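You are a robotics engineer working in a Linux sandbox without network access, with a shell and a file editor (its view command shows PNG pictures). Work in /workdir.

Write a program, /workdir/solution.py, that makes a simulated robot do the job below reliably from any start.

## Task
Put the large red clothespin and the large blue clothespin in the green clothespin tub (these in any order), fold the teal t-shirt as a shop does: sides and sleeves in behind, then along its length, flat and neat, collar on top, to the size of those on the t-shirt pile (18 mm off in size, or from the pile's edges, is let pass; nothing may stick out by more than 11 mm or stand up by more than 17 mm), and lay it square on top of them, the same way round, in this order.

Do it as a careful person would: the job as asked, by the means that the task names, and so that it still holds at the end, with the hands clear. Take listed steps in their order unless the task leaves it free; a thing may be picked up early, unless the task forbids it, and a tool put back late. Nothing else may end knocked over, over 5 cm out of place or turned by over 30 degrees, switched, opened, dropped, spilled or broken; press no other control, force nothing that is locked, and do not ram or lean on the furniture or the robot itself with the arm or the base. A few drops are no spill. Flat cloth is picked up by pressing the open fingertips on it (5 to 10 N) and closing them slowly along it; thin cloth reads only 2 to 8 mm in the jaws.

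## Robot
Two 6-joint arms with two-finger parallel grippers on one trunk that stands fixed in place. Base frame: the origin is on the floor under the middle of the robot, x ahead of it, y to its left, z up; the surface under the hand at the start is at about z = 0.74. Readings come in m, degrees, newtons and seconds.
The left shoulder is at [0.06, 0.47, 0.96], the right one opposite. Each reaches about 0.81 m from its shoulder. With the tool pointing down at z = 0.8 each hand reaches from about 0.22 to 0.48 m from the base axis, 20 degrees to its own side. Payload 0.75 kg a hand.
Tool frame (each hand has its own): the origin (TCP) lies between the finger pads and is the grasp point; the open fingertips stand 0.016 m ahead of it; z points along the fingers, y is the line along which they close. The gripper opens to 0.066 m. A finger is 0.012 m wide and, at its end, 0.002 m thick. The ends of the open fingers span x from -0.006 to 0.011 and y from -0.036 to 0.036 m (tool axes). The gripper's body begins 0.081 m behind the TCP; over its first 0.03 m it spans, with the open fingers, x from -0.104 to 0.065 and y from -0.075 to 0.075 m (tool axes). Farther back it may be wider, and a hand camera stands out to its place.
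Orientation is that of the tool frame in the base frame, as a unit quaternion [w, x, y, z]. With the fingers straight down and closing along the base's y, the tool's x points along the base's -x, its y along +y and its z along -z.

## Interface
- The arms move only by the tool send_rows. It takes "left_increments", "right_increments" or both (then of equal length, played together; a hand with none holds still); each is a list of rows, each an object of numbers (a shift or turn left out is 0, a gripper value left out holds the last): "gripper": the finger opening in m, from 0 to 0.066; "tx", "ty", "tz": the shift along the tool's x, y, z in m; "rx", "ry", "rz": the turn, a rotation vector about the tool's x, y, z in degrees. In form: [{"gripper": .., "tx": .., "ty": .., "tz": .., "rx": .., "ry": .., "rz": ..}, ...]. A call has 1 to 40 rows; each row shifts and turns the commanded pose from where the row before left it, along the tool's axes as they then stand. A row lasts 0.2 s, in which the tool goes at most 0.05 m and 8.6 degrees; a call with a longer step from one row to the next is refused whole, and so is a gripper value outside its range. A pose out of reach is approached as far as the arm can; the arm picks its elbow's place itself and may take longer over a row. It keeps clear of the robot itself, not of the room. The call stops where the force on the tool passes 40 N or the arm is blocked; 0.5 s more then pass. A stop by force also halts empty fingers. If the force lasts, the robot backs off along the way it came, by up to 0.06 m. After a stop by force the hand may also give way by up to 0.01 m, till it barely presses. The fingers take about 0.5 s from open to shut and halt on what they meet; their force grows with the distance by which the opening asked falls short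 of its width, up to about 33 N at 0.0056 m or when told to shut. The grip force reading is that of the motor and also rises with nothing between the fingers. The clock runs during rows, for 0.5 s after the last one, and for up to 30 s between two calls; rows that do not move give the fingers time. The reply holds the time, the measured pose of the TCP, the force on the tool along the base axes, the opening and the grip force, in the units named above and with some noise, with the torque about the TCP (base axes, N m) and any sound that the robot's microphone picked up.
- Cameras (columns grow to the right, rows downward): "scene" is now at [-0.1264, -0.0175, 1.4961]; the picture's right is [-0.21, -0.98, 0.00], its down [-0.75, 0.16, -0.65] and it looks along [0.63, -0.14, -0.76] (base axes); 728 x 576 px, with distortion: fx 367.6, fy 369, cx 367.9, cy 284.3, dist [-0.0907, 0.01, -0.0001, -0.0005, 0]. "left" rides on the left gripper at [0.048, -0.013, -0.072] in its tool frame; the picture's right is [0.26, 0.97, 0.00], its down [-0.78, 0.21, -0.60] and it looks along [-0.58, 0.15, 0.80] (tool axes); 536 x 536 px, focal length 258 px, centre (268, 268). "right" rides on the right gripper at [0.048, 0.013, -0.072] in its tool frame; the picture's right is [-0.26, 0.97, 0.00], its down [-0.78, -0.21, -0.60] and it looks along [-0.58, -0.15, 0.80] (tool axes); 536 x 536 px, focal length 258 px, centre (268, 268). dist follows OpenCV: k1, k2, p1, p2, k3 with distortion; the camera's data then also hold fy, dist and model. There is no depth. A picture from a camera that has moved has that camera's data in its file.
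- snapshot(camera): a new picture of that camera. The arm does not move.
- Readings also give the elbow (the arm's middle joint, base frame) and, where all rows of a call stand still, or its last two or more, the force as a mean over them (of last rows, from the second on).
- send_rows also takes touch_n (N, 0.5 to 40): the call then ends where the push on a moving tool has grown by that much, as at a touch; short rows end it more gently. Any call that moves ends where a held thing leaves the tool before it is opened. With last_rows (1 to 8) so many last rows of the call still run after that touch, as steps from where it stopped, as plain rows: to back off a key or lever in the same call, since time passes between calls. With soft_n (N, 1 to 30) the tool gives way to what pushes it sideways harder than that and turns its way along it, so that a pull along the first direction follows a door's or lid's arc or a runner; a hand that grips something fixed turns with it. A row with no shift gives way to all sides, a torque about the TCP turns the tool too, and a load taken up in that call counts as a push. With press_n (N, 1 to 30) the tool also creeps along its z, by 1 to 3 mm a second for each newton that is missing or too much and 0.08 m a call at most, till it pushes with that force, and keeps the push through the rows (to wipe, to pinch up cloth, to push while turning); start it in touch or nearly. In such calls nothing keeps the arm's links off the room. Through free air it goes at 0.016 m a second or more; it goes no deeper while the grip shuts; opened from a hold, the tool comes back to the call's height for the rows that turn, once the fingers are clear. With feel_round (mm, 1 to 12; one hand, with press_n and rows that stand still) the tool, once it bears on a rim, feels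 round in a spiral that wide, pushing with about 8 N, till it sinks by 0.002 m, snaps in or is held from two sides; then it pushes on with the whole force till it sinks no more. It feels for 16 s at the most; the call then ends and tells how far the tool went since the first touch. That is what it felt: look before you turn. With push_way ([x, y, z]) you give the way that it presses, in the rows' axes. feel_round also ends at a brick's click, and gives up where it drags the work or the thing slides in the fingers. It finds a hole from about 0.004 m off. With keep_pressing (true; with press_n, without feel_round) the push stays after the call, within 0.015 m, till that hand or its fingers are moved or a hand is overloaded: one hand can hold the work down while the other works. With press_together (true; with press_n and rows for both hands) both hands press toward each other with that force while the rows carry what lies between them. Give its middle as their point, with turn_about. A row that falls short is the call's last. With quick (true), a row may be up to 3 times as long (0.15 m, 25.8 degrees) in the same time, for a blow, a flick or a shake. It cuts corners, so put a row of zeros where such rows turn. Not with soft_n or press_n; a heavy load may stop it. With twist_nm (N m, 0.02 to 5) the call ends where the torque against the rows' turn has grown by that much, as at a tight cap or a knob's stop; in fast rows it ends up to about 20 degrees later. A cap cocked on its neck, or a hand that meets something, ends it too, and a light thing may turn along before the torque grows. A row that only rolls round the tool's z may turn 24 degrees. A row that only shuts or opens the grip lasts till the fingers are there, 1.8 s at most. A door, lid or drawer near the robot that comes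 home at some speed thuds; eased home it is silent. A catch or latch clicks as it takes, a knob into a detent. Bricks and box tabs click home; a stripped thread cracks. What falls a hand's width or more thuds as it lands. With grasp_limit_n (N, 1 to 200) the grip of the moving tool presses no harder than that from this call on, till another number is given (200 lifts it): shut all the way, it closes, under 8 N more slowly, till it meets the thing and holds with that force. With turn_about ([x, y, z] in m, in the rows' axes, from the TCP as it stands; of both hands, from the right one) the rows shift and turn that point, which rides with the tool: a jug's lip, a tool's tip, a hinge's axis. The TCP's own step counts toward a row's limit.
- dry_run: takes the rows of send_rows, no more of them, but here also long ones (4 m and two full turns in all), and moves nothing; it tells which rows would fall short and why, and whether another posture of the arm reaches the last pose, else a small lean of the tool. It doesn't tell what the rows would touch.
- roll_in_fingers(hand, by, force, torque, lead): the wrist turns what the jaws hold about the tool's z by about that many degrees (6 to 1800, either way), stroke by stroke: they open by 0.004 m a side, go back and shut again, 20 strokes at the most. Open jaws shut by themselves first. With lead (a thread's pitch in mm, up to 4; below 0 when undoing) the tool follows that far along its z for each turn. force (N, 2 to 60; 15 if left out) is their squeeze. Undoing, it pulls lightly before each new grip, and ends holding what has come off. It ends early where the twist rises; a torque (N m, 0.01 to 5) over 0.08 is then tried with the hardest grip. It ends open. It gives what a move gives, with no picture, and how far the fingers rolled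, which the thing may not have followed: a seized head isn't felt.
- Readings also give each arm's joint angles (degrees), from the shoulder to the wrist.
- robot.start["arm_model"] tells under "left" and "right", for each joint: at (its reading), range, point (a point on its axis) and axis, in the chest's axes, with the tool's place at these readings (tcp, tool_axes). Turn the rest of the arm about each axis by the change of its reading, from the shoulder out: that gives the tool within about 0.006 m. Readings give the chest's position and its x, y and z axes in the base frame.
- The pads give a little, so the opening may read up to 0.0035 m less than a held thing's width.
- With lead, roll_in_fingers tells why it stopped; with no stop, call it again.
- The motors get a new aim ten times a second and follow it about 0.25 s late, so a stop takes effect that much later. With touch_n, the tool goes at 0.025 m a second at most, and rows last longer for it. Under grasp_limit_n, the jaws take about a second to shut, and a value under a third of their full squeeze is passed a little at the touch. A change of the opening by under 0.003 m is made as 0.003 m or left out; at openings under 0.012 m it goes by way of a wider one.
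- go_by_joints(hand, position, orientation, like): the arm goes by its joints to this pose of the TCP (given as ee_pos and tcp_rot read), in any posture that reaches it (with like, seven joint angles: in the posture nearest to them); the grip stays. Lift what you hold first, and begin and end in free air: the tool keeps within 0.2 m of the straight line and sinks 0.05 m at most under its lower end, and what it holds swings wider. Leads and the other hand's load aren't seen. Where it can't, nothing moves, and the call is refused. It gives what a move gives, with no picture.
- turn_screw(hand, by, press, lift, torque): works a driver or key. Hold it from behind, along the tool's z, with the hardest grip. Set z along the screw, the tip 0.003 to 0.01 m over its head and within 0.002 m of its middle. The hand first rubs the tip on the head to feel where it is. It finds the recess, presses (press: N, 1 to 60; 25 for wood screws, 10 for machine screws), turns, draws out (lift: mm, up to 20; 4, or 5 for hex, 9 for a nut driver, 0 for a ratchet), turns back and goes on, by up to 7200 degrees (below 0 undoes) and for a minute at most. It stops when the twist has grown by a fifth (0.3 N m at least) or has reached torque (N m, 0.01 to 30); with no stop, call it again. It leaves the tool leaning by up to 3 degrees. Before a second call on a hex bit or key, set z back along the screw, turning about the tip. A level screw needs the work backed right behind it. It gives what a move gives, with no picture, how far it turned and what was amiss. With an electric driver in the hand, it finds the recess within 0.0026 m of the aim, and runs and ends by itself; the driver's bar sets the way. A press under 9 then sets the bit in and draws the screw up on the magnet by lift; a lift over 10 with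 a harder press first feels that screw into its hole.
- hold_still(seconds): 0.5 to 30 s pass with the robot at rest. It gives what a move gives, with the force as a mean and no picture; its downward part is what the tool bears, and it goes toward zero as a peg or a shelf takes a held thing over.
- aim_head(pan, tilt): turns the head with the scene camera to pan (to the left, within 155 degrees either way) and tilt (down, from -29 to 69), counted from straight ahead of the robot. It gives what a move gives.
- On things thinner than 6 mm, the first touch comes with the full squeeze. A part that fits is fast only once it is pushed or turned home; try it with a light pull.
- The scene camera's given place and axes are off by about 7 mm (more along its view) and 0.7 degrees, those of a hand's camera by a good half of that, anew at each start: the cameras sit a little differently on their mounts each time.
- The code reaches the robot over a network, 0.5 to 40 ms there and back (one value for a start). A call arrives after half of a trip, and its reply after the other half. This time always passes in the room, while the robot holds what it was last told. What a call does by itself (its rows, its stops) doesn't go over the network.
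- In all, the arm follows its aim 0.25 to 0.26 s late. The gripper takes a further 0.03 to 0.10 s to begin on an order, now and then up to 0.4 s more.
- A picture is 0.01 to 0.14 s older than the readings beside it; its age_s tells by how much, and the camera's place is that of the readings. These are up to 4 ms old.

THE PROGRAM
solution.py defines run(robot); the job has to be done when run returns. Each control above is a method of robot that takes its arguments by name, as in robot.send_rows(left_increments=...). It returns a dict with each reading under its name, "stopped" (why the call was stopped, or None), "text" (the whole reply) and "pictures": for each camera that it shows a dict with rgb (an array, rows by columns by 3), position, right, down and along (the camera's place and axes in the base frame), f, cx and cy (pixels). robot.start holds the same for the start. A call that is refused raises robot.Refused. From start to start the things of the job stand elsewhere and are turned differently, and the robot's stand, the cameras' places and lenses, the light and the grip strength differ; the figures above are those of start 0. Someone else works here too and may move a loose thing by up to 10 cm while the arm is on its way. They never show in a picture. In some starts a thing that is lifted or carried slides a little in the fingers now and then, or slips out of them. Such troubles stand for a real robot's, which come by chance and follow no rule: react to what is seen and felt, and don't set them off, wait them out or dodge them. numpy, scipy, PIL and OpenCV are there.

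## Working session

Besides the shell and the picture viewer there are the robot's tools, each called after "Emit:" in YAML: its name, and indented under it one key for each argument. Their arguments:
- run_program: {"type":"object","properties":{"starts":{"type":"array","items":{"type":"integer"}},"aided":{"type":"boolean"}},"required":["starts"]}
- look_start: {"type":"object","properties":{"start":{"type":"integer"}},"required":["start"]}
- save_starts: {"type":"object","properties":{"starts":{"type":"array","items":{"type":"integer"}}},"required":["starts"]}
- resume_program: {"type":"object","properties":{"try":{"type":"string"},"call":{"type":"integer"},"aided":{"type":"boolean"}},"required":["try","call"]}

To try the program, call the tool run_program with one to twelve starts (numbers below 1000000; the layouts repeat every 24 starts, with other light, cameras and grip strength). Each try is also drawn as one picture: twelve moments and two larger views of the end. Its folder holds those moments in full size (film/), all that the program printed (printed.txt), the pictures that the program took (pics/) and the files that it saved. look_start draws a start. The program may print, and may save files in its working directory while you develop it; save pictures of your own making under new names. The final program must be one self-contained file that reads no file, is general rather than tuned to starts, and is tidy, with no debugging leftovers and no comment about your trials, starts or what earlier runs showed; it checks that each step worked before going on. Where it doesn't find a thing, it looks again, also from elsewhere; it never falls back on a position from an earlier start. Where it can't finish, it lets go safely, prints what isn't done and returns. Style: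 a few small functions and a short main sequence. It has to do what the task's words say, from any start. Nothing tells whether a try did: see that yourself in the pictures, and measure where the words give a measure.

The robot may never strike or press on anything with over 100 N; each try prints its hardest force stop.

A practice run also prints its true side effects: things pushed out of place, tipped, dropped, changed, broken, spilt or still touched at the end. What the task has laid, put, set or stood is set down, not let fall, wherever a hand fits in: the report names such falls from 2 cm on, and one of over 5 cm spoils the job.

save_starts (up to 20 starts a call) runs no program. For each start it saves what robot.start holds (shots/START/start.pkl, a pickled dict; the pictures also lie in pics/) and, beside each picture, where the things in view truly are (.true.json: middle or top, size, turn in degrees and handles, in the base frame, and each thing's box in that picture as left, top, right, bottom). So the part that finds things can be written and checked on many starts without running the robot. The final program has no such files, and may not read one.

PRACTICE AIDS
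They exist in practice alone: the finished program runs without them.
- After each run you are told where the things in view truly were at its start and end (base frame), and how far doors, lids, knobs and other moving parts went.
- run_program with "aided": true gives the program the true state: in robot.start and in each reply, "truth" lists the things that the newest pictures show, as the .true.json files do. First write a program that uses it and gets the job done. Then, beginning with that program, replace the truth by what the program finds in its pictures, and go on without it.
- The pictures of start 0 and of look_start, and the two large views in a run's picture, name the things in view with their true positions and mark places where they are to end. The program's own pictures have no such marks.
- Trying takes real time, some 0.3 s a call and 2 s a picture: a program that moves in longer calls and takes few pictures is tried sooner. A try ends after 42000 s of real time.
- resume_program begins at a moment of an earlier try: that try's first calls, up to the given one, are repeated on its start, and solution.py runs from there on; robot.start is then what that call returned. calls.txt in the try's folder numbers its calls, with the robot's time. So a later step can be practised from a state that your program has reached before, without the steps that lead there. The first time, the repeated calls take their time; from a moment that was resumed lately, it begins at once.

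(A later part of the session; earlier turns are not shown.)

```bash
cd /workdir && cat dev/hooks.py dev/x.py dev/b.sh dev/mk.py; ls dev model runs | head -120
```

```text
# ================================================================ development hooks
import sys, time
LAYOUT = {(0.553, 0.215): 0, (0.531, 0.215): 1, (0.615, 0.159): 2, (0.46, 0.087): 3, (0.554, 0.218): 4, (0.544, 0.256): 5, (0.586, 0.096): 6, (0.534, 0.153): 7, (0.541, 0.194): 8, (0.449, 0.037): 9, (0.465, 0.265): 10, (0.522, 0.044): 11, (0.604, 0.17): 12, (0.545, 0.276): 13, (0.592, 0.271): 14, (0.564, 0.336): 15, (0.532, 0.129): 16, (0.576, 0.312): 17, (0.461, 0.0): 18, (0.631, 0.127): 19, (0.571, 0.119): 20, (0.639, 0.137): 21, (0.577, 0.123): 22, (0.463, 0.253): 23}
DEV = type('Dev', (), dict(n=0, t0=time.time(), truth=None, tags={}, arms=None, layout=None))

def log(*a):
    with open('log.txt', 'a') as f: f.write(' '.join(str(np.round(x, 3)) if isinstance(x, (np.ndarray, float)) else str(x) for x in a) + '\n')

class Spy:
    def __init__(s, robot): s.robot, s.start, s.Refused = robot, robot.start, robot.Refused
    def __getattr__(s, name):
        def call(**kw):
            r = getattr(s.robot, name)(**kw); DEV.n += 1
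            for t in r.get('truth', []):
                if 'teal' in t['name']: DEV.truth = t
            if name == 'send_rows':
                A = DEV.arms; A.reading = r
                for h in HANDS:
                    if h + '_increments' in kw:
                        p = A.pose(h)
                        log(f"#{DEV.n} t={r['t']} r={time.time()-DEV.t0:.0f} {h[0]} {np.round(p[:3],3)} {np.round(p[3:]).astype(int)} err={np.round((p-A.aim[h])[:3]*1000).astype(int)} F={r[h+'_wrist_force']} w={A.width(h)}")
                x = ' | '.join(l for l in r['text'].split('\n') if not l.startswith(('left_', 'right_', 'chest', 'head', 'stops so far', 'left joints', 'right joints', 't:')))
                if x: log('   !!', x[:220])
            return r
        return call

_look, _init = Arms.look, Arms.__init__
def _new_init(s, robot):
    DEV.arms = s; _init(s, robot)
def _new_look(s, camera='scene', tag=None):
    pic = _look(s, camera)
    if tag is None:
        f = sys._getframe(1)
        while f.f_code.co_name in ('hover', 'pinch', 'wrapped'): f = f.f_back
        name = f.f_code.co_name.replace('_', '') + ('' if camera == 'scene' else camera[0].upper())
        DEV.tags[name] = DEV.tags.get(name, -1) + 1; tag = f'{name}{DEV.tags[name]}'
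    t = DEV.truth
    log(f"#{DEV.n} snap {camera} {tag}", *([f"own={t['own_corners']} neck={t['neck']} open={t['lies_open']} top={t['top_z']}", t.get('corners') if tag.startswith('end') else ''] if t and camera == 'scene' else []), pic['error'] if camera == 'scene' else '')
    np.savez_compressed(f'tag_{tag}.npz', **{k: np.array(v) for k, v in pic.items() if k in ('white', 'rgb', 'position', 'right', 'down', 'along', 'f', 'fy', 'cx', 'cy', 'dist')})
    return pic
Arms.look, Arms.__init__ = _new_look, _new_init

def brief(x):
    if isinstance(x, np.ndarray): return np.round(x, 3).tolist() if x.size < 7 else '[..]'
    if isinstance(x, (float, np.floating)): return round(float(x), 3)
    if isinstance(x, dict): return 'pic' if 'rgb' in x else {k: brief(v) for k, v in x.items()}
    if isinstance(x, (tuple, list)): return [brief(v) for v in x]
    if isinstance(x, Arms): return 'A'
    if hasattr(x, '__name__'): return x.__name__
    return brief(vars(x)) if hasattr(x, '__dict__') else x

def trace(name, enter=True):
    f = globals()[name]
    def wrapped(*a, **k):
        if enter: log('>>', name, brief(a[1:]))
        try: r = f(*a, **k)
        except Miss as m:
            log('MISS', name, m); raise
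        if r is not None or not enter: log('<<', name, brief(r))
        return r
    wrapped.__name__ = name; globals()[name] = wrapped

def start_tracing():
    for n in 'stow_pin carry_tub spread turn_over lay_by_hem lay_by_side fold_sides take_middle lay_on_pile push_pile put_down pinch'.split(): trace(n)
    for n in 'locate in_tub offset hem_angle fold_lines front_rib box strip_of table_edges'.split(): trace(n, False)

_run = run
def run(robot):
    T = {t['name']: t for t in robot.start.get('truth', [])}
    if 'peg tub' in T: DEV.layout = LAYOUT.get(tuple(T['peg tub']['top'][:2]))
    if 'experiment' in globals(): experiment()
    start_tracing()
    _run(Spy(robot))

def experiment():
    global HALF_STRIP, INSET, BITE, lay_on_pile, attempt
    V = {0: (0.095, 0.042, 0.062), 1: (0.089, 0.042, 0.062), 3: (0.101, 0.042, 0.062), 4: (0.095, 0.032, 0.062),
         5: (0.089, 0.032, 0.062), 6: (0.095, 0.05, 0.066), 7: (0.101, 0.05, 0.066), 10: (0.095, 0.042, 0.066),
         15: (0.089, 0.05, 0.066), 16: (0.095, 0.042, 0.062), 17: (0.101, 0.032, 0.062), 23: (0.095, 0.05, 0.062)}
    HALF_STRIP, INSET, BITE = V.get(DEV.layout, V[0])
    log('VARIANT', HALF_STRIP, INSET, BITE)
    _lay, _attempt = lay_on_pile, attempt
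    def lay_on_pile(arms, angle, pile):
        _lay(arms, angle, pile)
        arms.look('scene', 'end0')
        c, yaw = pile
        with suppress(Miss):
            p = pose_at(at(c + unit(yaw + 90) * 0.23, 0.778), yaw - 90, 25, yaw - 90)
            arms.play(leg({'left': moved('left', p, UP * 0.1)}, 0.066), leg({'left': moved('left', p)}))
            arms.look('left', 'side0')
            park(arms, ['left'])
    def attempt(arms, tries, step, *args):
        return _attempt(arms, 1 if step.__name__ == 'fold_onto_pile' else tries, step, *args)
#!/bin/sh
cd /workdir && python3 dev/mk.py src/a_geometry.py src/b_sight.py src/c_arms.py src/d_shirt.py dev/hooks.py "$@" && python3 -c "import solution"
import sys
open('/workdir/solution.py','w').write('\n'.join(open(f).read() for f in sys.argv[1:]))
dev:
b.sh
cam.py
chain.py
crop.py
e.py
e014.py
e015.py
e016.py
e017.py
e018.py
e019.py
fake.py
hooks.py
lib0.py
lib1.py
lib2.py
lib3.py
lib4.py
mk.py
mont.py
t.py
trailview.py
truthof.py
view.py
x.py

model:
cloth.py
cloth1.py
hands.py
jit.py
mh.py
strip0.npy
strip1.npy
strip2.npy
t1.py
t2.py
t3.py
t4.py
t5.py
t6.py
t7.py
zl.py

runs:
002_start1
004_start0
005_start0
006_start0
007_start0
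008_start0
009_start0
010_start0
010_start4
010_start5
011_start0
011_start10
011_start12
011_start15
011_start16
011_start23
011_start4
011_start5
012_start0
012_start1
012_start10
012_start12
012_start13
012_start14
012_start15
012_start16
012_start17
012_start23
012_start4
012_start5
013_start0
013_start1
013_start10
013_start12
013_start13
013_start14
013_start15
013_start16
013_start17
013_start23
013_start4
013_start5
014_start0
014_start1
014_start10
014_start15
014_start16
014_start17
014_start23
014_start3
014_start4
014_start5
014_start6
014_start7
015_start0
015_start1
015_start10
015_start15
015_start16
015_start17
015_start23
015_start3
015_start4
015_start5
015_start6
015_start7
016_start0
016_start1
016_start10
016_start15
016_start16
016_start17
016_start23
016_start3
```

```bash
cd /workdir && cat model/hands.py model/mh.py model/zl.py; cat dev/view.py dev/crop.py dev/t.py dev/fake.py
```

```text
"""Ideal hands on the cloth model, driven by the program's own legs."""
from cloth import *
import cloth as C, types
S = types.ModuleType('S'); exec(''.join(open(f'/workdir/src/{f}.py').read() for f in ('a_geometry', 'b_sight', 'c_arms', 'd_shirt')), S.__dict__)
unit, at, UP, leg, pose_at, rot, HANDS, SIDE, Rot = S.unit, S.at, S.UP, S.leg, S.pose_at, S.rot, S.HANDS, S.SIDE, S.Rot
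Z0 = UP * 0.74
def outline(*a, **k):
    x = get(); im = np.zeros(S.GRID.shape[:2], np.uint8); q = ((x[:, :2] - S.GRID[0, 0, :2])[:, ::-1] / S.CELL * 16).astype(np.int32)
    for t in q[TRI]: cv2.fillConvexPoly(im, t, 1, 8, 4)
    line = max(cv2.findContours(im, cv2.RETR_EXTERNAL, cv2.CHAIN_APPROX_NONE)[0], key=cv2.contourArea)
    return S.GRID[line[:, 0, 1], line[:, 0, 0]]
S.cloth = outline; S.offset = lambda *a: np.zeros(3)
class Model:
    def __init__(s, slip=0.15, deep=0.012, floor=0.0):
        s.aim = {h: pose_at([0.33, 0.5 * SIDE[h], 1.0], 0) for h in HANDS}; s.now = dict(s.aim); s.open = dict.fromkeys(HANDS, 0.066)
        s.grip = dict.fromkeys(HANDS); s.slip, s.deep, s.t, s.film, s.every, s.floor = slip, deep, 0, [], None, floor
    def pose(s, h): return s.aim[h]
    def width(s, h): return 0.007 if s.grip[h] else s.open[h]
    def holds(s, h): return bool(s.grip[h])
    def look(s, *a): return {}
    def learn(s, *a): pass
    def frame(s, h):
        p = s.now[h]; R = rot(p).as_matrix(); o = p[:3] - Z0
        low = min((o + R @ [x, 0, 0.016])[2] for x in (-0.006, 0.011))
        return o + UP * max(0, s.floor + 0.004 - low), R, low
    def marks(s):
        return [(o + R @ [0.002, 0, 0.016], o + R @ [0.002, 0, -0.05]) for o, R, _ in map(s.frame, HANDS)]
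    def tick(s, widths):
        x = get(); rows = []; h0 = PAR.a[0]
        for h in HANDS:
            o, R, low = s.frame(h); g = s.grip[h]; w = s.open[h]; s.open[h] = w2 = w + np.clip(widths[h] - w, -0.0008, 0.0015)
            if g is None and w2 < w - 1e-5 and low < s.floor + 0.006:
                xs = (-0.005, 0.003, 0.010); zs = [(R @ [k, 0, 0])[2] for k in xs]; pts = []
                for k, z in zip(xs, zs):
                    if z < min(zs) + 0.0045:
                        for side in (-1, 1):
                            layers = bary(o + R @ [k, side * w * (1 - s.slip) / 2, 0.016])
                            pts += [[ids, ws, k, side, len(layers) - n - 0.5, (ws @ x[ids])[2]] for n, (ids, ws) in enumerate(layers)]
                g = s.grip[h] = dict(pts=pts, w=w, fixed=None, n=0) if pts else None
            if g and w2 > 0.008 and w2 > w: g = s.grip[h] = None
            if not g: continue
            g['n'] += 1
            if g['fixed'] is None:
                part = 1 - w2 / g['w']; goals = []
                for ids, ws, k, side, layer, z in g['pts']:
                    p = o + R @ [k, side * ((1 - part) * g['w'] * (1 - s.slip) / 2 + part * layer * h0 * 0.9), 0.016]
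                    p[2] = max(s.floor + layer * h0 * (1 - part) + part * h0 * 0.6, z - g['n'] * 0.001); goals.append((ids, ws, p))
                if part < 0.35:
                    q = (x - o) @ R; c = np.mean([p for *_, p in goals], 0); near = np.hypot(*(x - c)[:, :2].T) < 0.3 * w2; X.a[:N, 2][near] += 0.0004; P.a[:N, 2][near] += 0.0004
                if w2 < 1e-4:
                    q = (x - o) @ R; inside = (abs(q[:, 0] - 0.0025) < 0.0085 + 0.12 * (0.016 - q[:, 2])) & (q[:, 2] < 0.017) & (q[:, 2] > 0.016 - s.deep) & (abs(q[:, 1]) < 0.012)
                    g['fixed'] = [(ids, ws, (p - o) @ R) for ids, ws, p in goals] + [(np.array([i, i, i]), np.array([1.0, 0, 0]), q[i]) for i in np.flatnonzero(inside)]
                rows += goals
            else: rows += [(ids, ws, o + R @ q) for ids, ws, q in g['fixed']]
            if g['fixed'] is None or g.get('last') is None: g['last'] = None
        f = AT.a.view(np.float32); n = len(rows)
        if n:
            ids, ws, goal = (np.array(c) for c in zip(*rows)); key = ids.tobytes()
            start = f[:n, 8:11].copy() if key == getattr(s, 'key', None) else (ws[..., None] * x[ids]).sum(1); s.key = key
            AT.a[:n, :3] = ids * 16; f[:n, 4:7] = ws; f[:n, 8:11] = start; f[:n, 12:15] = (goal - start) * DT / 0.01; f[:n, 16:19] = (1 / (ws ** 2).sum(1))[:, None]
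        else: s.key = None
        CNT.a[3] = n * 80; advance(round(0.001 / DT)); s.t += 0.01
        if s.every and round(s.t * 100) % round(s.every * 100) == 0: s.shot(f'{s.t:.1f}')
    def shot(s, name=''): s.film.append((name, get(), s.marks()))
    def play(s, *legs):
        widths = dict(s.open)
        for poses, opening, step, count in list(legs) + [leg([], rows=2)]:
            goals = {h: s.aim[h] if poses.get(h) is None else poses[h] for h in HANDS}; w0 = dict(widths)
            count = max(count, *(S.rows_needed(s.aim[h], goals[h], step) for h in HANDS))
            if opening == 0: count += 1
            w1 = {h: opening if h in poses and opening is not None else w0[h] for h in HANDS}
            if not any(s.grip.values()) and abs(D.a[:N]).max() < 0.004 * DT and all(w1[h] >= w0[h] or goals[h][2] > 0.775 + s.floor for h in HANDS):
                s.aim.update(goals); s.now = dict(goals); s.open = dict(w1); widths = w1; continue
            for k in np.linspace(0, 1, count * 20 + 1)[1:]:
                for h in HANDS:
                    s.now[h] = s.now[h] + (s.aim[h] + (goals[h] - s.aim[h]) * k - s.now[h]) * 0.1; widths[h] = w0[h] + (w1[h] - w0[h]) * k
                s.tick(widths)
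            s.aim.update(goals)
def flat(origin, angle, face=1):
    put(np.array([*origin[:2], PAR.a[0] * (0.53 + 0.53 * TWO)]) + UV[:, :1] * unit(angle) + UV[:, 1:] * unit(angle + 90) * face + PLY[:, None] * UP * face * PAR.a[0] * 0.53)
def ideal_strip(origin, angle, half=0.095, face=1):
    h = PAR.a[0]; r = 0.0075 if TWO else 0.006; k = half - r - TWO * h / 2; v = abs(UV[:, 1]) - k; ph = (v / r).clip(0, np.pi); sg = np.sign(UV[:, 1]); rr = r + PLY * h * 0.53
    y = sg * (np.minimum(abs(UV[:, 1]), k) + rr * np.sin(ph) - (v - np.pi * r).clip(0)); z = r + rr * np.cos(ph) + (h * 2.2 if TWO else 0.0055) * (UV[:, 1] > 0) * ((v - 0.03) / 0.02).clip(0, 1)
    put(at(origin, h * 0.6 * (1 + TWO)) + UV[:, :1] * unit(angle) + y[:, None] * unit(angle + 90) * face + (z if face > 0 else 2 * r - z)[:, None] * UP); advance(60)
CORNERS = [np.linalg.norm(UV - p, axis=1).argmin() for p in ((0, 0.172), (0, -0.172), (0.355, 0.257), (0.355, -0.257), (0.464, 0))]
def measure(c, yaw, base=0.041):
    x = get(); u, v = (x - c) @ unit(yaw), (x - c) @ unit(yaw + 90); z = x[:, 2] - base + PAR.a[0] / 2
    ws = [np.ptp(v[(u > a) & (u < b)]) + 0.004 if ((u > a) & (u < b)).any() else 0 for a, b in ((-0.2, -0.07), (-0.04, 0.03), (0.06, 0.2))]
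    cell = np.round(np.c_[u, v] / 0.015).astype(int) @ [100, 1]; top = np.array([z[cell == k].max() for k in np.unique(cell)])
    return dict(u0=u.min() - 0.002, u1=u.max() + 0.002, v0=v.min() - 0.002, v1=v.max() + 0.002, w0=ws[0], w1=ws[1], w2=ws[2], top=z.max(), med=np.median(top))
def mm(m): return ' '.join(f'{k}={v * 1000:.0f}' for k, v in m.items())
def site(near=0.285, left=0.55): return types.SimpleNamespace(near=near, left=left, y=0.0)
def batch(job, cases, workers=2):
    import multiprocessing as mp, pickle
    pipes = []
    for k in range(workers):
        r, w = os.pipe()
        if os.fork() == 0:
            out = []
            for i in range(k, len(cases), workers):
                try: out.append((i, job(cases[i])))
                except Exception as e:
                    import traceback; traceback.print_exc(); out.append((i, None))
            with os.fdopen(w, 'wb') as f: pickle.dump(out, f)
        os.close(w); pipes.append(r)
    out = {}
    for r in pipes:
        with os.fdopen(r, 'rb') as f: out.update(pickle.load(f))
    return [out[i] for i in range(len(cases))]
def judge(c=None, yaw=0, base=0.041):
    x = get(); c = x.mean(0) if c is None else c; u, v = (x - c) @ unit(yaw), (x - c) @ unit(yaw + 90); z = x[:, 2] - base + PAR.a[0] / 2
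    im = np.zeros((400, 400), np.uint8); q = ((np.c_[v, u] * 1000 + 200) * 16).astype(np.int32)
    for t in q[TRI]: cv2.fillConvexPoly(im, t, 1, 8, 4)
    im = cv2.dilate(im, np.ones((3, 3))); r, k = np.nonzero(im); rows, cols = np.unique(r), np.unique(k)
    rows, cols = rows[12:-25], cols[12:-12]
    L, R = 399 - im[rows, ::-1].argmax(1), im[rows].argmax(1); F, Nn = 399 - im[::-1][:, cols].argmax(0), im[:, cols].argmax(0)
    med = np.median; cell = np.round(np.c_[u, v] / 0.015).astype(int) @ [100, 1]; top = np.array([z[cell == j].max() for j in np.unique(cell)])
    return dict(W=med(L) - med(R), Wx=np.ptp(k), L=med(F) - med(Nn), Lx=np.ptp(r), sL=k.max() - med(L), sR=med(R) - k.min(), sN=med(Nn) - r.min(), sF=r.max() - med(F),
                cu=(r.max() + r.min()) / 2 - 200, cv=(k.max() + k.min()) / 2 - 200, top=z.max() * 1000, up=(z.max() - med(top)) * 1000)
def js(m): return ' '.join(f'{k}={v:.0f}' for k, v in m.items())
PHYS = [dict(length=0.015, shear=0.3, squeeze=0.15, h=0.003), dict(length=0.018, shear=0.15, squeeze=0.15, h=0.003), dict(length=0.015, shear=1, squeeze=0.5, h=0.0026)]
def views(c, text='', yaw=0):
    x = get(); return [draw(x, c, yaw, 90, (260, 260), 0.0012, text), draw(x, c + UP * 0.05, yaw + 140, 30, (260, 260), 0.0013)]
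import copy, pickle, itertools, time
def save(A): return [a.a.copy() for a in (X, P, D, SLIP, AT, CNT, BOX)], copy.deepcopy(A)
def load(st):
    for a, b in zip((X, P, D, SLIP, AT, CNT, BOX), st[0]): a.a[:] = b
    return copy.deepcopy(st[1])
"""M-hang in a plain frame: strip along +x, hem at x = 0.3, middle line y = 0."""
from hands import *
S.strain=lambda *a:-1
def hp(h,p,out,pitch=0,twist=0):
    R=Rot.from_euler('xyz',[-SIDE[h]*out,-pitch,twist],degrees=True)*rot(pose_at(p,-90*SIDE[h]))
    q=S.pose_from(h,p-R.apply(S.FINGERTIPS),R); q[3]=S.near_angle(q[3],-90*SIDE[h],360); return q
two=lambda v: dict(zip(HANDS,v if isinstance(v,(tuple,list)) else (v,v)))
BASE=dict(ph=0,half=0.102,inset=0.036,lean=38,bite=0.06,du=0,twist=0,roll=14,wider=0.014,p0=30,p1=30,tilt=0,pause=2,along=0.25,upper=0.247,slack=0,lift=0.015)
def strip(ph,half):
    setup(**PHYS[ph]); f=f'/tmp/strip_{ph}_{half}.npy'
    if os.path.exists(f): put(np.load(f))
    else: ideal_strip([0.3,0],0,half); advance(40); np.save(f,get())
def grab(A,k):
    o=outline(); m=o[:,0].max()-k['upper']; lo,hi=S.ends(o,at([m,0],0),90,0); I,L,U,W=(two(k[n]) for n in ('inset','lean','du','twist'))
    Ps={h:hp(h,np.array([m+U[h],e,0.74]),L[h],0,W[h]) for h,e in (('right',lo+I['right']),('left',hi-I['left']))}
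    A.play(leg({h:S.landed(p,k['bite'],0.8) for h,p in Ps.items()},k['bite'])); S.nip(A,Ps,k['bite'])
    return {h:S.tips(A.aim[h]) for h in HANDS},(lo+hi)/2
def fold(A,T,mid,k,shots=None):
    L,R=two(k['lean']),two(k['roll']); x=(T['left'][0]+T['right'][0])/2
    def hold(xx,z,part=1,pitch=0,step=0.03): return leg({h:hp(h,np.array([xx,T[h][1]+SIDE[h]*k['wider']*part/2,0.74+z+SIDE[h]*k['tilt']/2*part]),L[h]+R[h]*part,pitch) for h in HANDS},step=step)
    A.play(hold(x,0.08,0.5,step=0.02),hold(x,0.3,1,k['p0']),leg(HANDS,rows=k['pause']))
    if shots is not None: shots+=[draw(get(),np.array([x,0,0.18]),az,el,(260,260),0.0013,'',A.marks()) for az,el in ((0,40),(90,10))]
    c=np.array([x+0.122-k['along'],mid,0]); pile(c,0); s=k['along']-0.255
    over=lambda al,hh,f,step=0.022: hold(c[0]+al+s*(1-f)-0.122,0.041+hh,1,k['p0']+(k['p1']-k['p0'])*f,step)
    A.play(over(0.255,0.24,0),over(0.235,0.205-k['slack'],0.1),over(0.17,0.15-k['slack'],0.4),over(0.1,0.085-k['slack'],0.8),over(0.045,0.04,1),over(0.022,k['lift'],1,0.015))
    A.play(leg(HANDS,0.024,rows=3),leg(HANDS,rows=2)); return c
def trial(var,shots=None):
    k={**BASE,**var}; strip(k['ph'],k['half']); A=Model(); T,mid=grab(A,k); c=fold(A,T,mid,k,shots); return c,judge(c)
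def show(cases,cols=8,hang=False):
    def job(var):
        ims=[]; c,r=trial(var,ims if hang else None); print(var,js(r),flush=True); return ims+views(c,str(var).replace("'",''))[:1+hang]
    sheet(sum(batch(job,cases),[]),cols)
"""Z-lay in a plain frame: shirt crosswise, collar right; the strip's near edge is meant to end at x = 0.3."""
from hands import *
S.strain=lambda *a:-1
WAYS=dict(
 old=[(0.19,0.426),(0.15,0.40),(0.10,0.37),(0.02,0.29),(-0.065,0.21),(-0.05,0.18),(0.059,0.116),(0.115,0.066),(0.19,0.028)],
 a=[(0.19,0.38),(0.15,0.335),(0.08,0.275),(0.01,0.21),(-0.02,0.17),(0.0,0.15),(0.08,0.11),(0.14,0.06),(0.19,0.028)],
 b=[(0.17,0.38),(0.13,0.335),(0.05,0.275),(-0.01,0.21),(-0.02,0.17),(0.0,0.15),(0.08,0.11),(0.14,0.06),(0.19,0.028)],
 c=[(0.17,0.38),(0.12,0.335),(0.03,0.275),(-0.03,0.22),(-0.03,0.17),(0.0,0.14),(0.08,0.1),(0.14,0.06),(0.19,0.028)])
def held(ph,**kw):
    setup(**{**PHYS[ph],**kw}); flat([0.42,0.225],-90); A=Model()
    pts={'left':np.array([0.42+0.086,0.225-0.014,0]),'right':np.array([0.42+0.091,0.225-0.445,0])}
    Ps={h:S.tips_over(pose_at(at(p,0.752),-90*SIDE[h]),p) for h,p in pts.items()}
    A.play(leg({h:S.landed(p,0.042,0.8) for h,p in Ps.items()},0.042)); S.nip(A,Ps,0.042)
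    A.play(hold(0.17,0.16,step=0.035),hold(0.17,0.41,step=0.04),leg(HANDS,rows=2)); return A
def hold(x,z,dx=0,step=0.03,lean=12,dz=0): return leg({h:pose_at([0.3+x+dx*SIDE[h],SIDE[h]*0.226-0.004,0.74+z+dz*SIDE[h]],-90*SIDE[h],lean,-90*SIDE[h]) for h in HANDS},step=step)
def report():
    x=get(); out=[]
    for u in (0.01,0.1,0.2,0.3,0.4):
        k=np.flatnonzero((abs(UV[:,0]-u)<0.006)); n=k[x[k,0].argmin()]; f=k[x[k,0].argmax()]; out.append((x[n,0]-0.3,UV[n,1],x[f,0]-0.3,UV[f,1]))
    o=(np.array(out).T*1000).astype(int); return f'near {o[0]} v {o[1]} far {o[2]} v {o[3]} top {x[:,2].max()*1000:.0f} tips {(x[CORNERS[:4],0]*1000-300).astype(int)}'
def pics(text): return [draw(get(),[0.4,0,0],0,el,(350,200),0.0015,text) for el in (90,-90)]
"""view.py run starts tags [x0 x1 y0 y1 res z]: top views of tagged pictures, one row a start"""
import sys, glob, os; sys.path.insert(0,'/workdir/dev')
from cam import *
def tagged(d,t):
    f=f'{d}/tag_{t}.npz'
    if not os.path.exists(f): return None
    return {k:(v if v.ndim else float(v)) for k,v in np.load(f).items()}
def panel(d,t,box):
    x0,x1,y0,y1,res,z=box; raw=t.startswith('@'); p=tagged(d,t.lstrip('@'))
    H,W=len(np.arange(x1,x0,-res)),len(np.arange(y1,y0,-res))
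    if p is None: return np.zeros((H,W,3),np.uint8)
    if raw:
        im=p['rgb']
        if im.shape[1]>600: im=im[20:450,150:650]
        im=cv2.resize(im,(W,H),interpolation=cv2.INTER_AREA)
    else:
        im=ortho(p,z,x0,x1,y0,y1,res)
        for x in np.arange(-1,1.01,0.1):
            r=int(round((x1-x)/res)); c=int(round((y1-x)/res))
            if 0<=r<H: im[r,::6]=(255,0,255)
            if 0<=c<W: im[::6,c]=(255,0,255)
    im=im.copy(); cv2.putText(im,d.split('start')[-1]+' '+t,(3,13),0,0.45,(0,0,0),1,cv2.LINE_AA)
    return im[:,:,::-1]
if __name__=='__main__':
    run=sys.argv[1]; starts=sys.argv[2].split(','); tags=sys.argv[3].split(',')
    box=[0.2,0.8,-0.33,0.33,0.0025,0.745]; cols=int(os.environ.get('COLS',0))
    for k,v in enumerate(sys.argv[4:]): box[k]=float(v)
    if starts==['all']: starts=sorted([d.split('start')[-1] for d in glob.glob(f'/workdir/runs/{run}_start*')],key=int)
    ims=[panel(f'/workdir/runs/{run}_start{s}',t,box) for s in starts for t in tags]
    cols=cols or len(tags)
    while len(ims)%cols: ims.append(np.zeros_like(ims[0]))
    cv2.imwrite('/tmp/m.png',np.vstack([np.hstack(ims[k:k+cols]) for k in range(0,len(ims),cols)]))
"""crop.py run starts tags u0 u1 v0 v1 scale"""
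import sys,os; sys.path.insert(0,'/workdir/dev')
from view import *
run=sys.argv[1]; starts=sys.argv[2].split(','); tags=sys.argv[3].split(','); u0,u1,v0,v1=map(int,sys.argv[4:8]); k=float(sys.argv[8])
if starts==['all']: starts=sorted([d.split('start')[-1] for d in glob.glob(f'/workdir/runs/{run}_start*')],key=int)
ims=[]
for s in starts:
    for t in tags:
        p=tagged(f'/workdir/runs/{run}_start{s}',t)
        im=np.zeros((v1-v0,u1-u0,3),np.uint8) if p is None else np.clip(p['rgb'][v0:v1,u0:u1]/p['white']*225,0,255).astype(np.uint8)
        im=cv2.resize(im,None,fx=k,fy=k,interpolation=cv2.INTER_CUBIC if k>1 else cv2.INTER_AREA); cv2.putText(im,s+' '+t,(3,13),0,0.45,(255,0,0),1,cv2.LINE_AA); ims.append(im[:,:,::-1])
cols=int(os.environ.get('COLS',0)) or len(tags)
while len(ims)%cols: ims.append(np.zeros_like(ims[0]))
cv2.imwrite(os.environ.get('OUT','/tmp/m.png'),np.vstack([np.hstack(ims[k:k+cols]) for k in range(0,len(ims),cols)]))
"""Dry run of the shirt stages with made-up pictures: python3 dev/t.py [layout ...]"""
import sys,glob,os; sys.path[:0]=['/workdir','/workdir/dev']
from fake import *
from view import tagged
import solution as S, cv2
os.makedirs('/tmp/dry',exist_ok=True); os.chdir('/tmp/dry'); open('log.txt','w').close()
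S.offset=lambda *a: np.zeros(3)
real=lambda t,s=0: tagged(f'/workdir/runs/020_start{s}',t)
base=real('flat')
def synth(poly,pile=None,Y=0):
    p=dict(base); im=np.zeros_like(p['rgb']); im[:]=p['white'].astype(np.uint8)
    if pile is not None:
        q=np.array([pile+S.unit(Y)[:2]*a*0.114+S.unit(Y+90)[:2]*b*0.104 for a,b in ((1,1),(1,-1),(-1,-1),(-1,1))])
        cv2.fillPoly(im,[(S.project(p,np.c_[q,np.full(4,0.78)])*16).astype(np.int32)],(225,115,50),shift=4)
    uv=S.project(p,np.c_[poly,np.full(len(poly),0.745)]); cv2.fillPoly(im,[(uv*16).astype(np.int32)],(70,150,150),shift=4)
    p['rgb']=im; return p
half=[(0,0.172),(0.26,0.172),(0.255,0.2),(0.36,0.25),(0.415,0.165),(0.447,0.1075),(0.48,0.055),(0.466,0.02)]
sh=np.array(half+[(u,-v) for u,v in half[::-1]])
def place(uv,o,a): return np.array(o)+uv[:,:1]*S.unit(a)[:2]+uv[:,1:]*S.unit(a+90)[:2]
def script():
    strip=lambda: place(np.c_[sh[:,0]-0.238,sh[:,1].clip(-S.HALF_STRIP,S.HALF_STRIP)],[0.39,0.125],S.STRIP_ANGLE)
    pk=np.c_[np.maximum(sh[:,0],0.238)-0.36,np.clip(sh[:,1],-0.1075,0.1075)]
    return dict(layout=[real('heap'),real('lay1'),real('flat'),real('R')], spread=[synth(np.array([[0.38,0.38],[0.33,0.1],[0.36,-0.02],[0.42,0.0],[0.5,-0.02],[0.5,0.1]]))],
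      foldontopile=[synth(strip())], seepile=[synth(strip(),[0.48,-0.52],0)]*2+[synth(strip(),[0.403,-0.24],18)]+[synth(place(pk,[0.48,-0.52],0))]*3, init=[real('start')])
class F(Fake):
    def snapshot(s,camera):
        f=sys._getframe(1)
        while f.f_code.co_name in ('call','look','_new_look','wrapped'): f=f.f_back
        q=s.pics.get(f.f_code.co_name.replace('_',''),[]) if camera=='scene' else []
        return {'pictures':{camera:q.pop(0) if q else base}}
    def send_rows(s,**k):
        k0=k; n=max(len(v) for v in k.values())
        for i in range(n):
            r=Fake.send_rows(s,**{a:v[i:i+1] for a,v in k.items()}); r['t']=round(r['t']-0.5*(i<n-1),1)
            P=[]
            for h in S.HANDS:
                R=Rot.from_quat(np.roll(r[h+'_tcp_rot'],-1)); P.append(r[h+'_ee_pos']+R.apply(BODY))
            d=S.cKDTree(P[0]).query(P[1])[0].min()
            if d<0.02: print('CLOSE',round(d,3),r['t'],np.round(r['left_ee_pos'],3))
        for h in S.HANDS:
            if r[h+'_grip_width']==0.004: r[h+'_grip_width']=0.007
        return r
BODY=np.array([[x,y,z] for x in np.linspace(-0.104,0.065,18) for y in np.linspace(-0.075,0.075,7) for z in (-0.081,-0.111) if abs(y)<0.03 or abs(x)<0.035])
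S.stow_pin=S.carry_tub=lambda *a: None
S.find=lambda *a: (None,(np.zeros(3),0))
for N in [int(a) for a in sys.argv[1:]] or [0]:
    R=F(N,{}); 
    if hasattr(S,'experiment'):
        S.DEV.layout=N; S.experiment(); del S.experiment
    R.pics=script(); R.start['pictures']['scene']=base; S.run(R); print(N,R.r['t'])
"""Run solution.py against a kinematic stand-in that replays given pictures."""
import sys, pickle, json, os, numpy as np
sys.path.insert(0,'/workdir/dev'); from cam import load
from scipy.spatial.transform import Rotation as Rot
class Fake:
    class Refused(Exception): pass
    def __init__(s,n,pics):
        s.start=pickle.load(open(f'/workdir/shots/{n}/start.pkl','rb')); s.truth=json.load(open(f'/workdir/shots/{n}/pics/000_scene.true.json'))['things']
        s.start['truth']=s.truth; s.r=dict(s.start); s.pics=pics; s.rows=0; s.tag=None
    def aim_head(s,**k): return s.r
    def send_rows(s,**k):
        s.r=dict(s.r); s.r['stopped']=None; s.r['text']=''
        for h in ('left','right'):
            rows=k.get(h+'_increments',[]); assert len(rows)<=40
            p=np.array(s.r[h+'_ee_pos'],float); R=Rot.from_quat(np.roll(s.r[h+'_tcp_rot'],-1))
            for row in rows:
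                t=[row.get(a,0) for a in ('tx','ty','tz')]; w=[row.get(a,0) for a in ('rx','ry','rz')]
                assert np.linalg.norm(t)<=0.05 and np.linalg.norm(w)<=8.6,(t,w)
                p=p+R.apply(t); R=R*Rot.from_rotvec(w,degrees=True)
                if 'gripper' in row: assert 0<=row['gripper']<=0.066; s.r[h+'_grip_width']=max(row['gripper'],0.004)
                sh=np.array([0.06,0.47 if h=='left' else -0.47,0.96]); d=np.linalg.norm(p-R.apply([0,0,0.2])-sh)
                if d>0.596: print('FAR',h,np.round(p,3),round(d,3))
                w=p-R.apply([0,0,0.2])-sh; yw=np.degrees(np.arctan2(w[1],w[0])); el=np.degrees(np.arcsin(w[2]/d)-np.arccos(min((d*d-0.0035)/(0.6*d),1)))
                F=Rot.from_euler('ZY',[yw,-(90+el)],degrees=True)*Rot.from_matrix(np.diag([-1.,1,-1])); q=(F.inv()*R).as_euler('ZYZ',degrees=True)
                if abs(q[0])>135 or q[1]<12 or q[1]>122 or abs(q[2])>171: print('WRIST',h,np.round(p,3),np.round(q),'t',s.r['t'])
                body=p+R.apply([[x,y,-0.081] for x in (-0.104,0.065) for y in (-0.075,0.075)])
                if body[:,2].min()<0.742: print('LOW',h,np.round(p,3),round(body[:,2].min(),3))
                if ((body[:,0]<0.17)&(body[:,2]<0.835)).any(): print('PLATE',h,np.round(p,3))
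            s.r[h+'_ee_pos']=list(p); s.r[h+'_tcp_rot']=list(np.roll(R.as_quat(),1))
        s.rows+=max(len(v) for a,v in k.items() if a.endswith('increments')); s.r['t']=round(s.r['t']+0.5+0.2*max(len(v) for a,v in k.items() if a.endswith('increments')),1)
        return s.r
    def snapshot(s,camera):
        tag=sys._getframe(2).f_locals.get('tag')
        p,tr=s.pics(camera,tag)
        return {'pictures':{camera:p},'truth':tr or s.truth}
```

View /workdir/runs/023_start16/film.png

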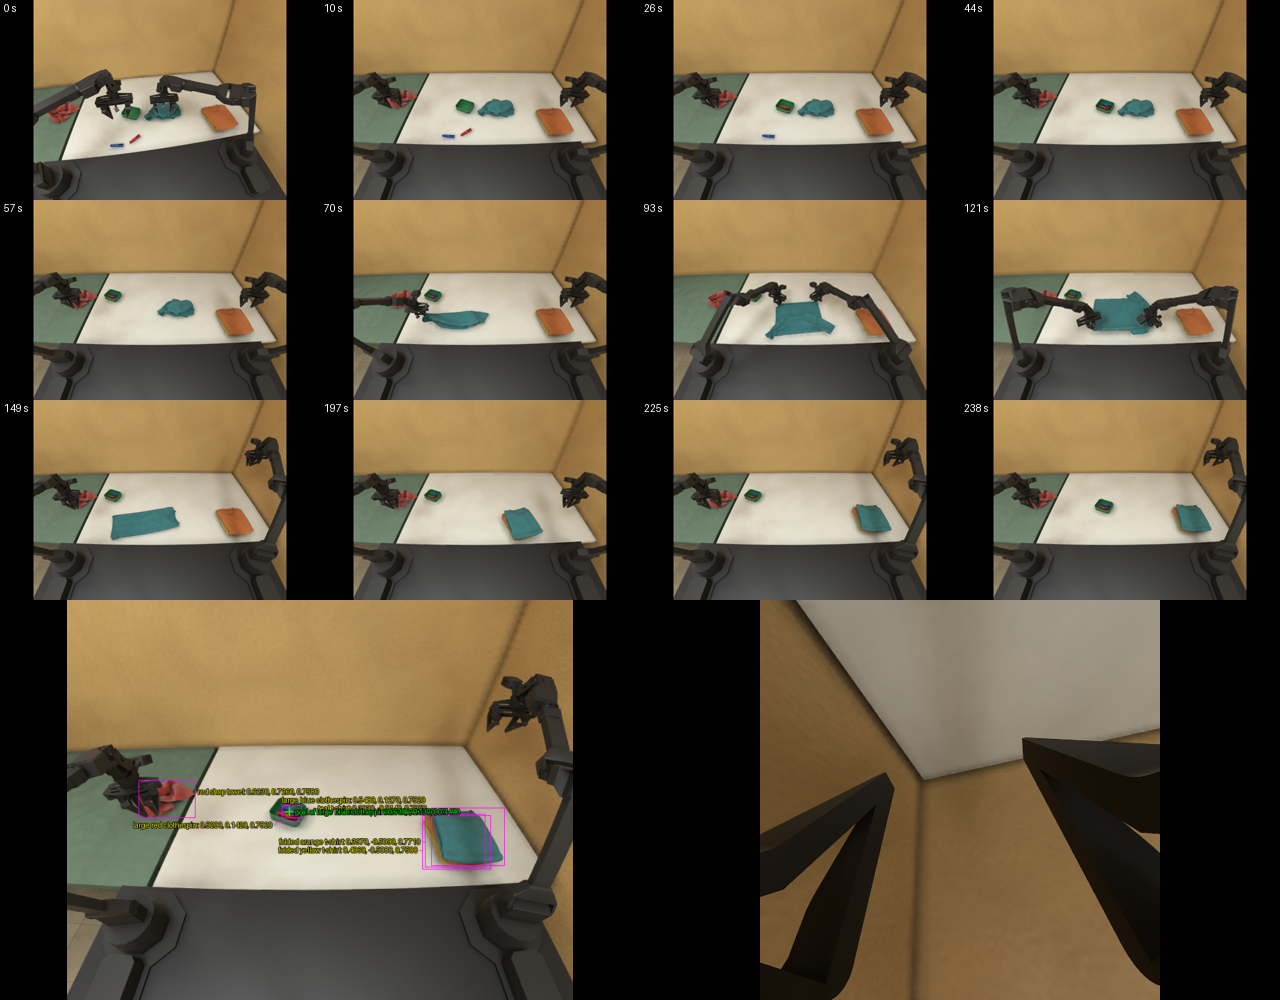

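```bash
cd /workdir && COLS=6 python3 dev/view.py 023 all foldontopile0,end0 0.2 0.62 -0.42 0.42 0.003 0.76 && cp /tmp/m.png /tmp/m1.png; grep -v '!!' runs/023_start16/log.txt | tail -75 | cut -c1-260
```

```text
#70 t=130.4 r=905 l [0.499 0.214 0.782] [-86  -1  -1] err=[-1 -1  2] F=[-3.4, 2.8, 3.1] w=0.0409
#70 t=130.4 r=905 r [ 0.53  -0.207  0.783] [93  0  0] err=[-1  2  3] F=[-4.1, -2.7, 2.6] w=0.0409
#71 snap left foldsidesL0 
<< offset [-0.001, 0.003, -0.0]
#72 snap right foldsidesR0 
<< offset [-0.0, -0.002, -0.0]
#73 t=132.5 r=921 l [0.504 0.212 0.757] [-87   1  -1] err=[ 5 -6 11] F=[-3.4, 3.1, 10.9] w=0.0049
#73 t=132.5 r=921 r [ 0.534 -0.205  0.757] [93  1  1] err=[ 2  7 11] F=[-4.5, -1.8, 10.3] w=0.0041
<< pinch {'left': [0.499, 0.22, 0.0], 'right': [0.531, -0.214, 0.0]}
#74 t=141.0 r=994 l [0.342 0.344 0.831] [-80   0  -1] err=[-92 -20  63] F=[-5.6, 0.1, 1.5] w=0.0029
#74 t=141.0 r=994 r [ 0.424 -0.088  0.833] [100   0   0] err=[-94 -11  65] F=[-9.3, -6.9, 0.2] w=0.0038
#75 t=142.7 r=1021 l [0.429 0.357 0.769] [-80   0  -1] err=[-4 -7  1] F=[-5.9, 0.3, 2.1] w=0.0029
#75 t=142.7 r=1021 r [ 0.512 -0.072  0.769] [100   3   3] err=[-6  5  1] F=[-13.5, -10.0, 3.2] w=0.0038
#76 t=143.7 r=1045 l [0.43  0.359 0.769] [-80   0  -1] err=[-3 -5 -2] F=[-1.6, -1.4, -1.1] w=0.0215
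#76 t=143.7 r=1045 r [ 0.515 -0.072  0.772] [100   3   3] err=[-3  5  1] F=[-11.8, -10.5, 2.4] w=0.0215
#77 t=147.4 r=1071 l [0.325 0.497 0.99 ] [-1 -1 -1] err=[ -5  -3 -10] F=[0.4, -0.8, -4.1] w=0.0215
#77 t=147.4 r=1071 r [ 0.329 -0.497  0.996] [0 0 1] err=[-1  3 -4] F=[5.6, 0.4, 1.5] w=0.0215
#78 snap scene foldontopile0 own=[[0.394, 0.357, 0.742], [0.313, 0.342, 0.742], [0.47, 0.031, 0.746], [0.362, -0.033, 0.746]] neck=[0.437, -0.111, 0.742] open=0.51 top=0.765  [ 0.016 -0.004  0.   ]
<< strip_of ['[..]', -78.488, [0.392, 0.12, 0.0]]
#79 t=149.5 r=1074 r [ 0.597 -0.598  1.111] [ 0 22 -4] err=[-3  2 -9] F=[-12.6, 3.9, -6.6] w=0.0215
#80 snap scene seepile1 own=[[0.394, 0.357, 0.742], [0.313, 0.342, 0.742], [0.47, 0.031, 0.746], [0.362, -0.033, 0.746]] neck=[0.437, -0.111, 0.742] open=0.51 top=0.765  [ 0.016 -0.004  0.   ]
<< box [[0.378, -0.532, 0.0], 6.17]
>> push_pile [[[0.378, -0.532, 0.0], 6.17], [[0.403, -0.25, 0.0], 18], 15]
#81 t=158.1 r=1087 r [ 0.409 -0.398  0.76 ] [107  -5  15] err=[ -13   -1 -119] F=[-4.7, -1.3, 2.0] w=0.066
#82 t=160.0 r=1090 r [ 0.418 -0.392  0.869] [108  -6  15] err=[ -5   6 -10] F=[-0.6, 0.5, -4.7] w=0.066
#83 t=163.3 r=1092 r [ 0.598 -0.598  1.111] [ 0 22 -4] err=[-2  2 -9] F=[-12.2, 2.8, -6.8] w=0.066
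#84 snap scene seepile2 own=[[0.394, 0.357, 0.742], [0.313, 0.342, 0.742], [0.47, 0.031, 0.746], [0.362, -0.033, 0.746]] neck=[0.437, -0.111, 0.742] open=0.51 top=0.765  [ 0.016 -0.004  0.   ]
<< box [[0.36, -0.271, 0.0], 20.136]
>> take_middle ['pic']
<< strip_of ['[..]', -78.488, [0.392, 0.12, 0.0]]
#85 t=168.2 r=1097 r [0.317 0.104 0.782] [17 19  5] err=[ 0 -1 -1] F=[-6.4, -16.4, 2.8] w=0.0629
#86 snap right takemiddleR0 
<< offset [-0.0, -0.001, -0.0]
#87 t=170.9 r=1144 r [0.337 0.113 0.765] [16 26  8] err=[ 5  6 15] F=[-0.9, -1.1, 9.4] w=0.0078
#88 t=172.2 r=1176 r [0.329 0.109 0.769] [11 49 10] err=[2 3 5] F=[1.2, 2.0, 3.2] w=0.0075
#89 t=177.6 r=1295 l [0.465 0.133 0.786] [-168  -13   -3] err=[ 2 -1  4] F=[1.2, 0.1, 1.7] w=0.0615
#90 snap left takemiddleL0 
<< offset [0.004, 0.002, -0.0]
#91 t=179.7 r=1358 l [0.452 0.129 0.758] [-168  -13   -4] err=[ 3 -5  9] F=[-1.5, -0.1, 8.8] w=0.0075
<< take_middle -78.488
>> lay_on_pile [-78.488, [[0.36, -0.271, 0.0], 20.136]]
#92 t=186.7 r=1540 l [ 0.451 -0.158  1.057] [-82  31 -58] err=[-5 -3 -4] F=[-8.4, 11.9, -2.2] w=0.007
#92 t=186.7 r=1540 r [ 0.505 -0.282  1.064] [111 -17  43] err=[-6 11 -2] F=[-14.4, 2.6, -4.0] w=0.007
#93 t=191.2 r=1677 l [ 0.241 -0.241  0.818] [-78  21 -43] err=[14  1  7] F=[-0.5, 12.7, 5.3] w=0.0072
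#93 t=191.2 r=1677 r [ 0.273 -0.368  0.816] [114   8  27] err=[1 6 2] F=[3.8, 1.6, -3.0] w=0.007
#94 t=192.9 r=1731 l [ 0.223 -0.216  0.824] [-79  20 -42] err=[  6   3 -18] F=[3.1, -16.0, -4.2] w=0.0235
#94 t=192.9 r=1731 r [ 0.263 -0.384  0.849] [114   7  27] err=[-4  6 -3] F=[-1.2, 2.2, -6.0] w=0.0241
#95 t=197.4 r=1758 l [0.323 0.498 0.997] [ 1  0 -1] err=[-7 -2 -3] F=[-5.6, -1.7, -3.1] w=0.0235
#95 t=197.4 r=1758 r [ 0.326 -0.496  0.996] [ 1 -1  1] err=[-4  4 -4] F=[-5.9, 1.5, -3.6] w=0.0241
#96 snap scene end0 own=[[0.45, -0.216, 0.787], [0.463, -0.279, 0.793], [0.349, -0.258, 0.797], [0.391, -0.328, 0.8]] neck=[0.469, -0.275, 0.791] open=0.27 top=0.818 [[0.234, -0.196, 0.797], [0.27, -0.398, 0.806], [0.474, -0.364, 0.776], [0.444, -0.168, 0.8]] 
#97 t=201.3 r=1762 l [ 0.282 -0.057  0.784] [-69   9 -24] err=[ 1 -2  5] F=[-0.7, -0.9, 3.4] w=0.066
#98 snap left side0 
#99 t=204.9 r=1766 l [0.322 0.498 0.998] [ 0  0 -1] err=[-8 -2 -2] F=[-4.4, -0.4, -2.3] w=0.066
>> push_pile [[[0.36, -0.271, 0.0], 20.136], [[0.378, -0.532, 0.0], 6.17], 22]
#100 t=212.8 r=1838 r [ 0.384 -0.381  0.872] [-84   1 -21] err=[-4  0 -7] F=[0.0, -1.1, -4.4] w=0.0658
#101 t=215.5 r=1840 r [ 0.598 -0.601  1.109] [-1 22 -4] err=[ -2  -1 -11] F=[-12.2, 3.7, -6.0] w=0.0658
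#102 snap scene seepile3 own=[[0.5, -0.475, 0.787], [0.496, -0.539, 0.792], [0.392, -0.489, 0.798], [0.414, -0.568, 0.8]] neck=[0.503, -0.537, 0.791] open=0.27 top=0.817  [ 0.016 -0.005  0.   ]
<< box [[0.4, -0.512, 0.0], -2.121]
>> push_pile [[[0.4, -0.512, 0.0], -2.121], [[0.378, -0.532, 0.0], 6.17], 22]
#103 t=222.5 r=1857 r [ 0.417 -0.376  0.87 ] [-84   1 -22] err=[-5  1 -9] F=[0.0, -0.1, -4.2] w=0.0658
#104 t=225.3 r=1859 r [ 0.597 -0.6    1.109] [-1 23 -5] err=[ -3   0 -11] F=[-13.6, 3.1, -6.6] w=0.0658
#105 snap scene seepile4 own=[[0.499, -0.478, 0.787], [0.495, -0.541, 0.792], [0.391, -0.491, 0.798], [0.412, -0.57, 0.8]] neck=[0.502, -0.54, 0.791] open=0.27 top=0.817  [ 0.016 -0.005  0.   ]
<< box [[0.398, -0.514, 0.0], -2.726]
>> carry_tub [{'left': 0.57, 'near': 0.285, 'y': 0.0}, [0.532, 0.126, 0.0]]
#106 snap scene find7 own=[[0.499, -0.478, 0.787], [0.495, -0.541, 0.792], [0.391, -0.491, 0.798], [0.412, -0.57, 0.8]] neck=[0.502, -0.54, 0.791] open=0.27 top=0.817  [ 0.016 -0.005  0.   ]
<< locate [[0.654, 0.418, 0.0], 66]
#107 t=228.4 r=1864 l [0.603 0.439 0.843] [66 -1 -1] err=[-9  3 -4] F=[-12.5, 1.0, 1.0] w=0.0354
#108 snap scene overtub3 own=[[0.499, -0.478, 0.787], [0.495, -0.541, 0.792], [0.391, -0.491, 0.798], [0.412, -0.57, 0.8]] neck=[0.502, -0.54, 0.791] open=0.27 top=0.817  [ 0.016 -0.005  0.   ]
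<< locate [[0.654, 0.418, 0.0], 64]
#109 t=230.9 r=1868 l [0.608 0.439 0.776] [65 -1 -1] err=[ -9   2 -16] F=[8.6, 0.9, -4.0] w=0.0023
#110 t=233.8 r=1872 l [0.487 0.146 0.779] [64 -1  0] err=[-4  0  2] F=[-8.7, 6.8, 2.4] w=0.0023
#111 t=234.9 r=1873 l [0.488 0.147 0.778] [64  0  0] err=[-3  1 -2] F=[0.0, 0.3, 0.0] w=0.0345
#112 t=237.8 r=1875 l [0.327 0.499 0.998] [ 1  0 -1] err=[-3 -1 -2] F=[6.3, -0.1, 1.3] w=0.0345
#113 snap scene find8 own=[[0.499, -0.478, 0.787], [0.495, -0.541, 0.792], [0.391, -0.491, 0.798], [0.412, -0.57, 0.8]] neck=[0.502, -0.54, 0.791] open=0.27 top=0.817  [ 0.016 -0.005  0.   ]
<< locate [[0.532, 0.134, 0.0], 68]
```

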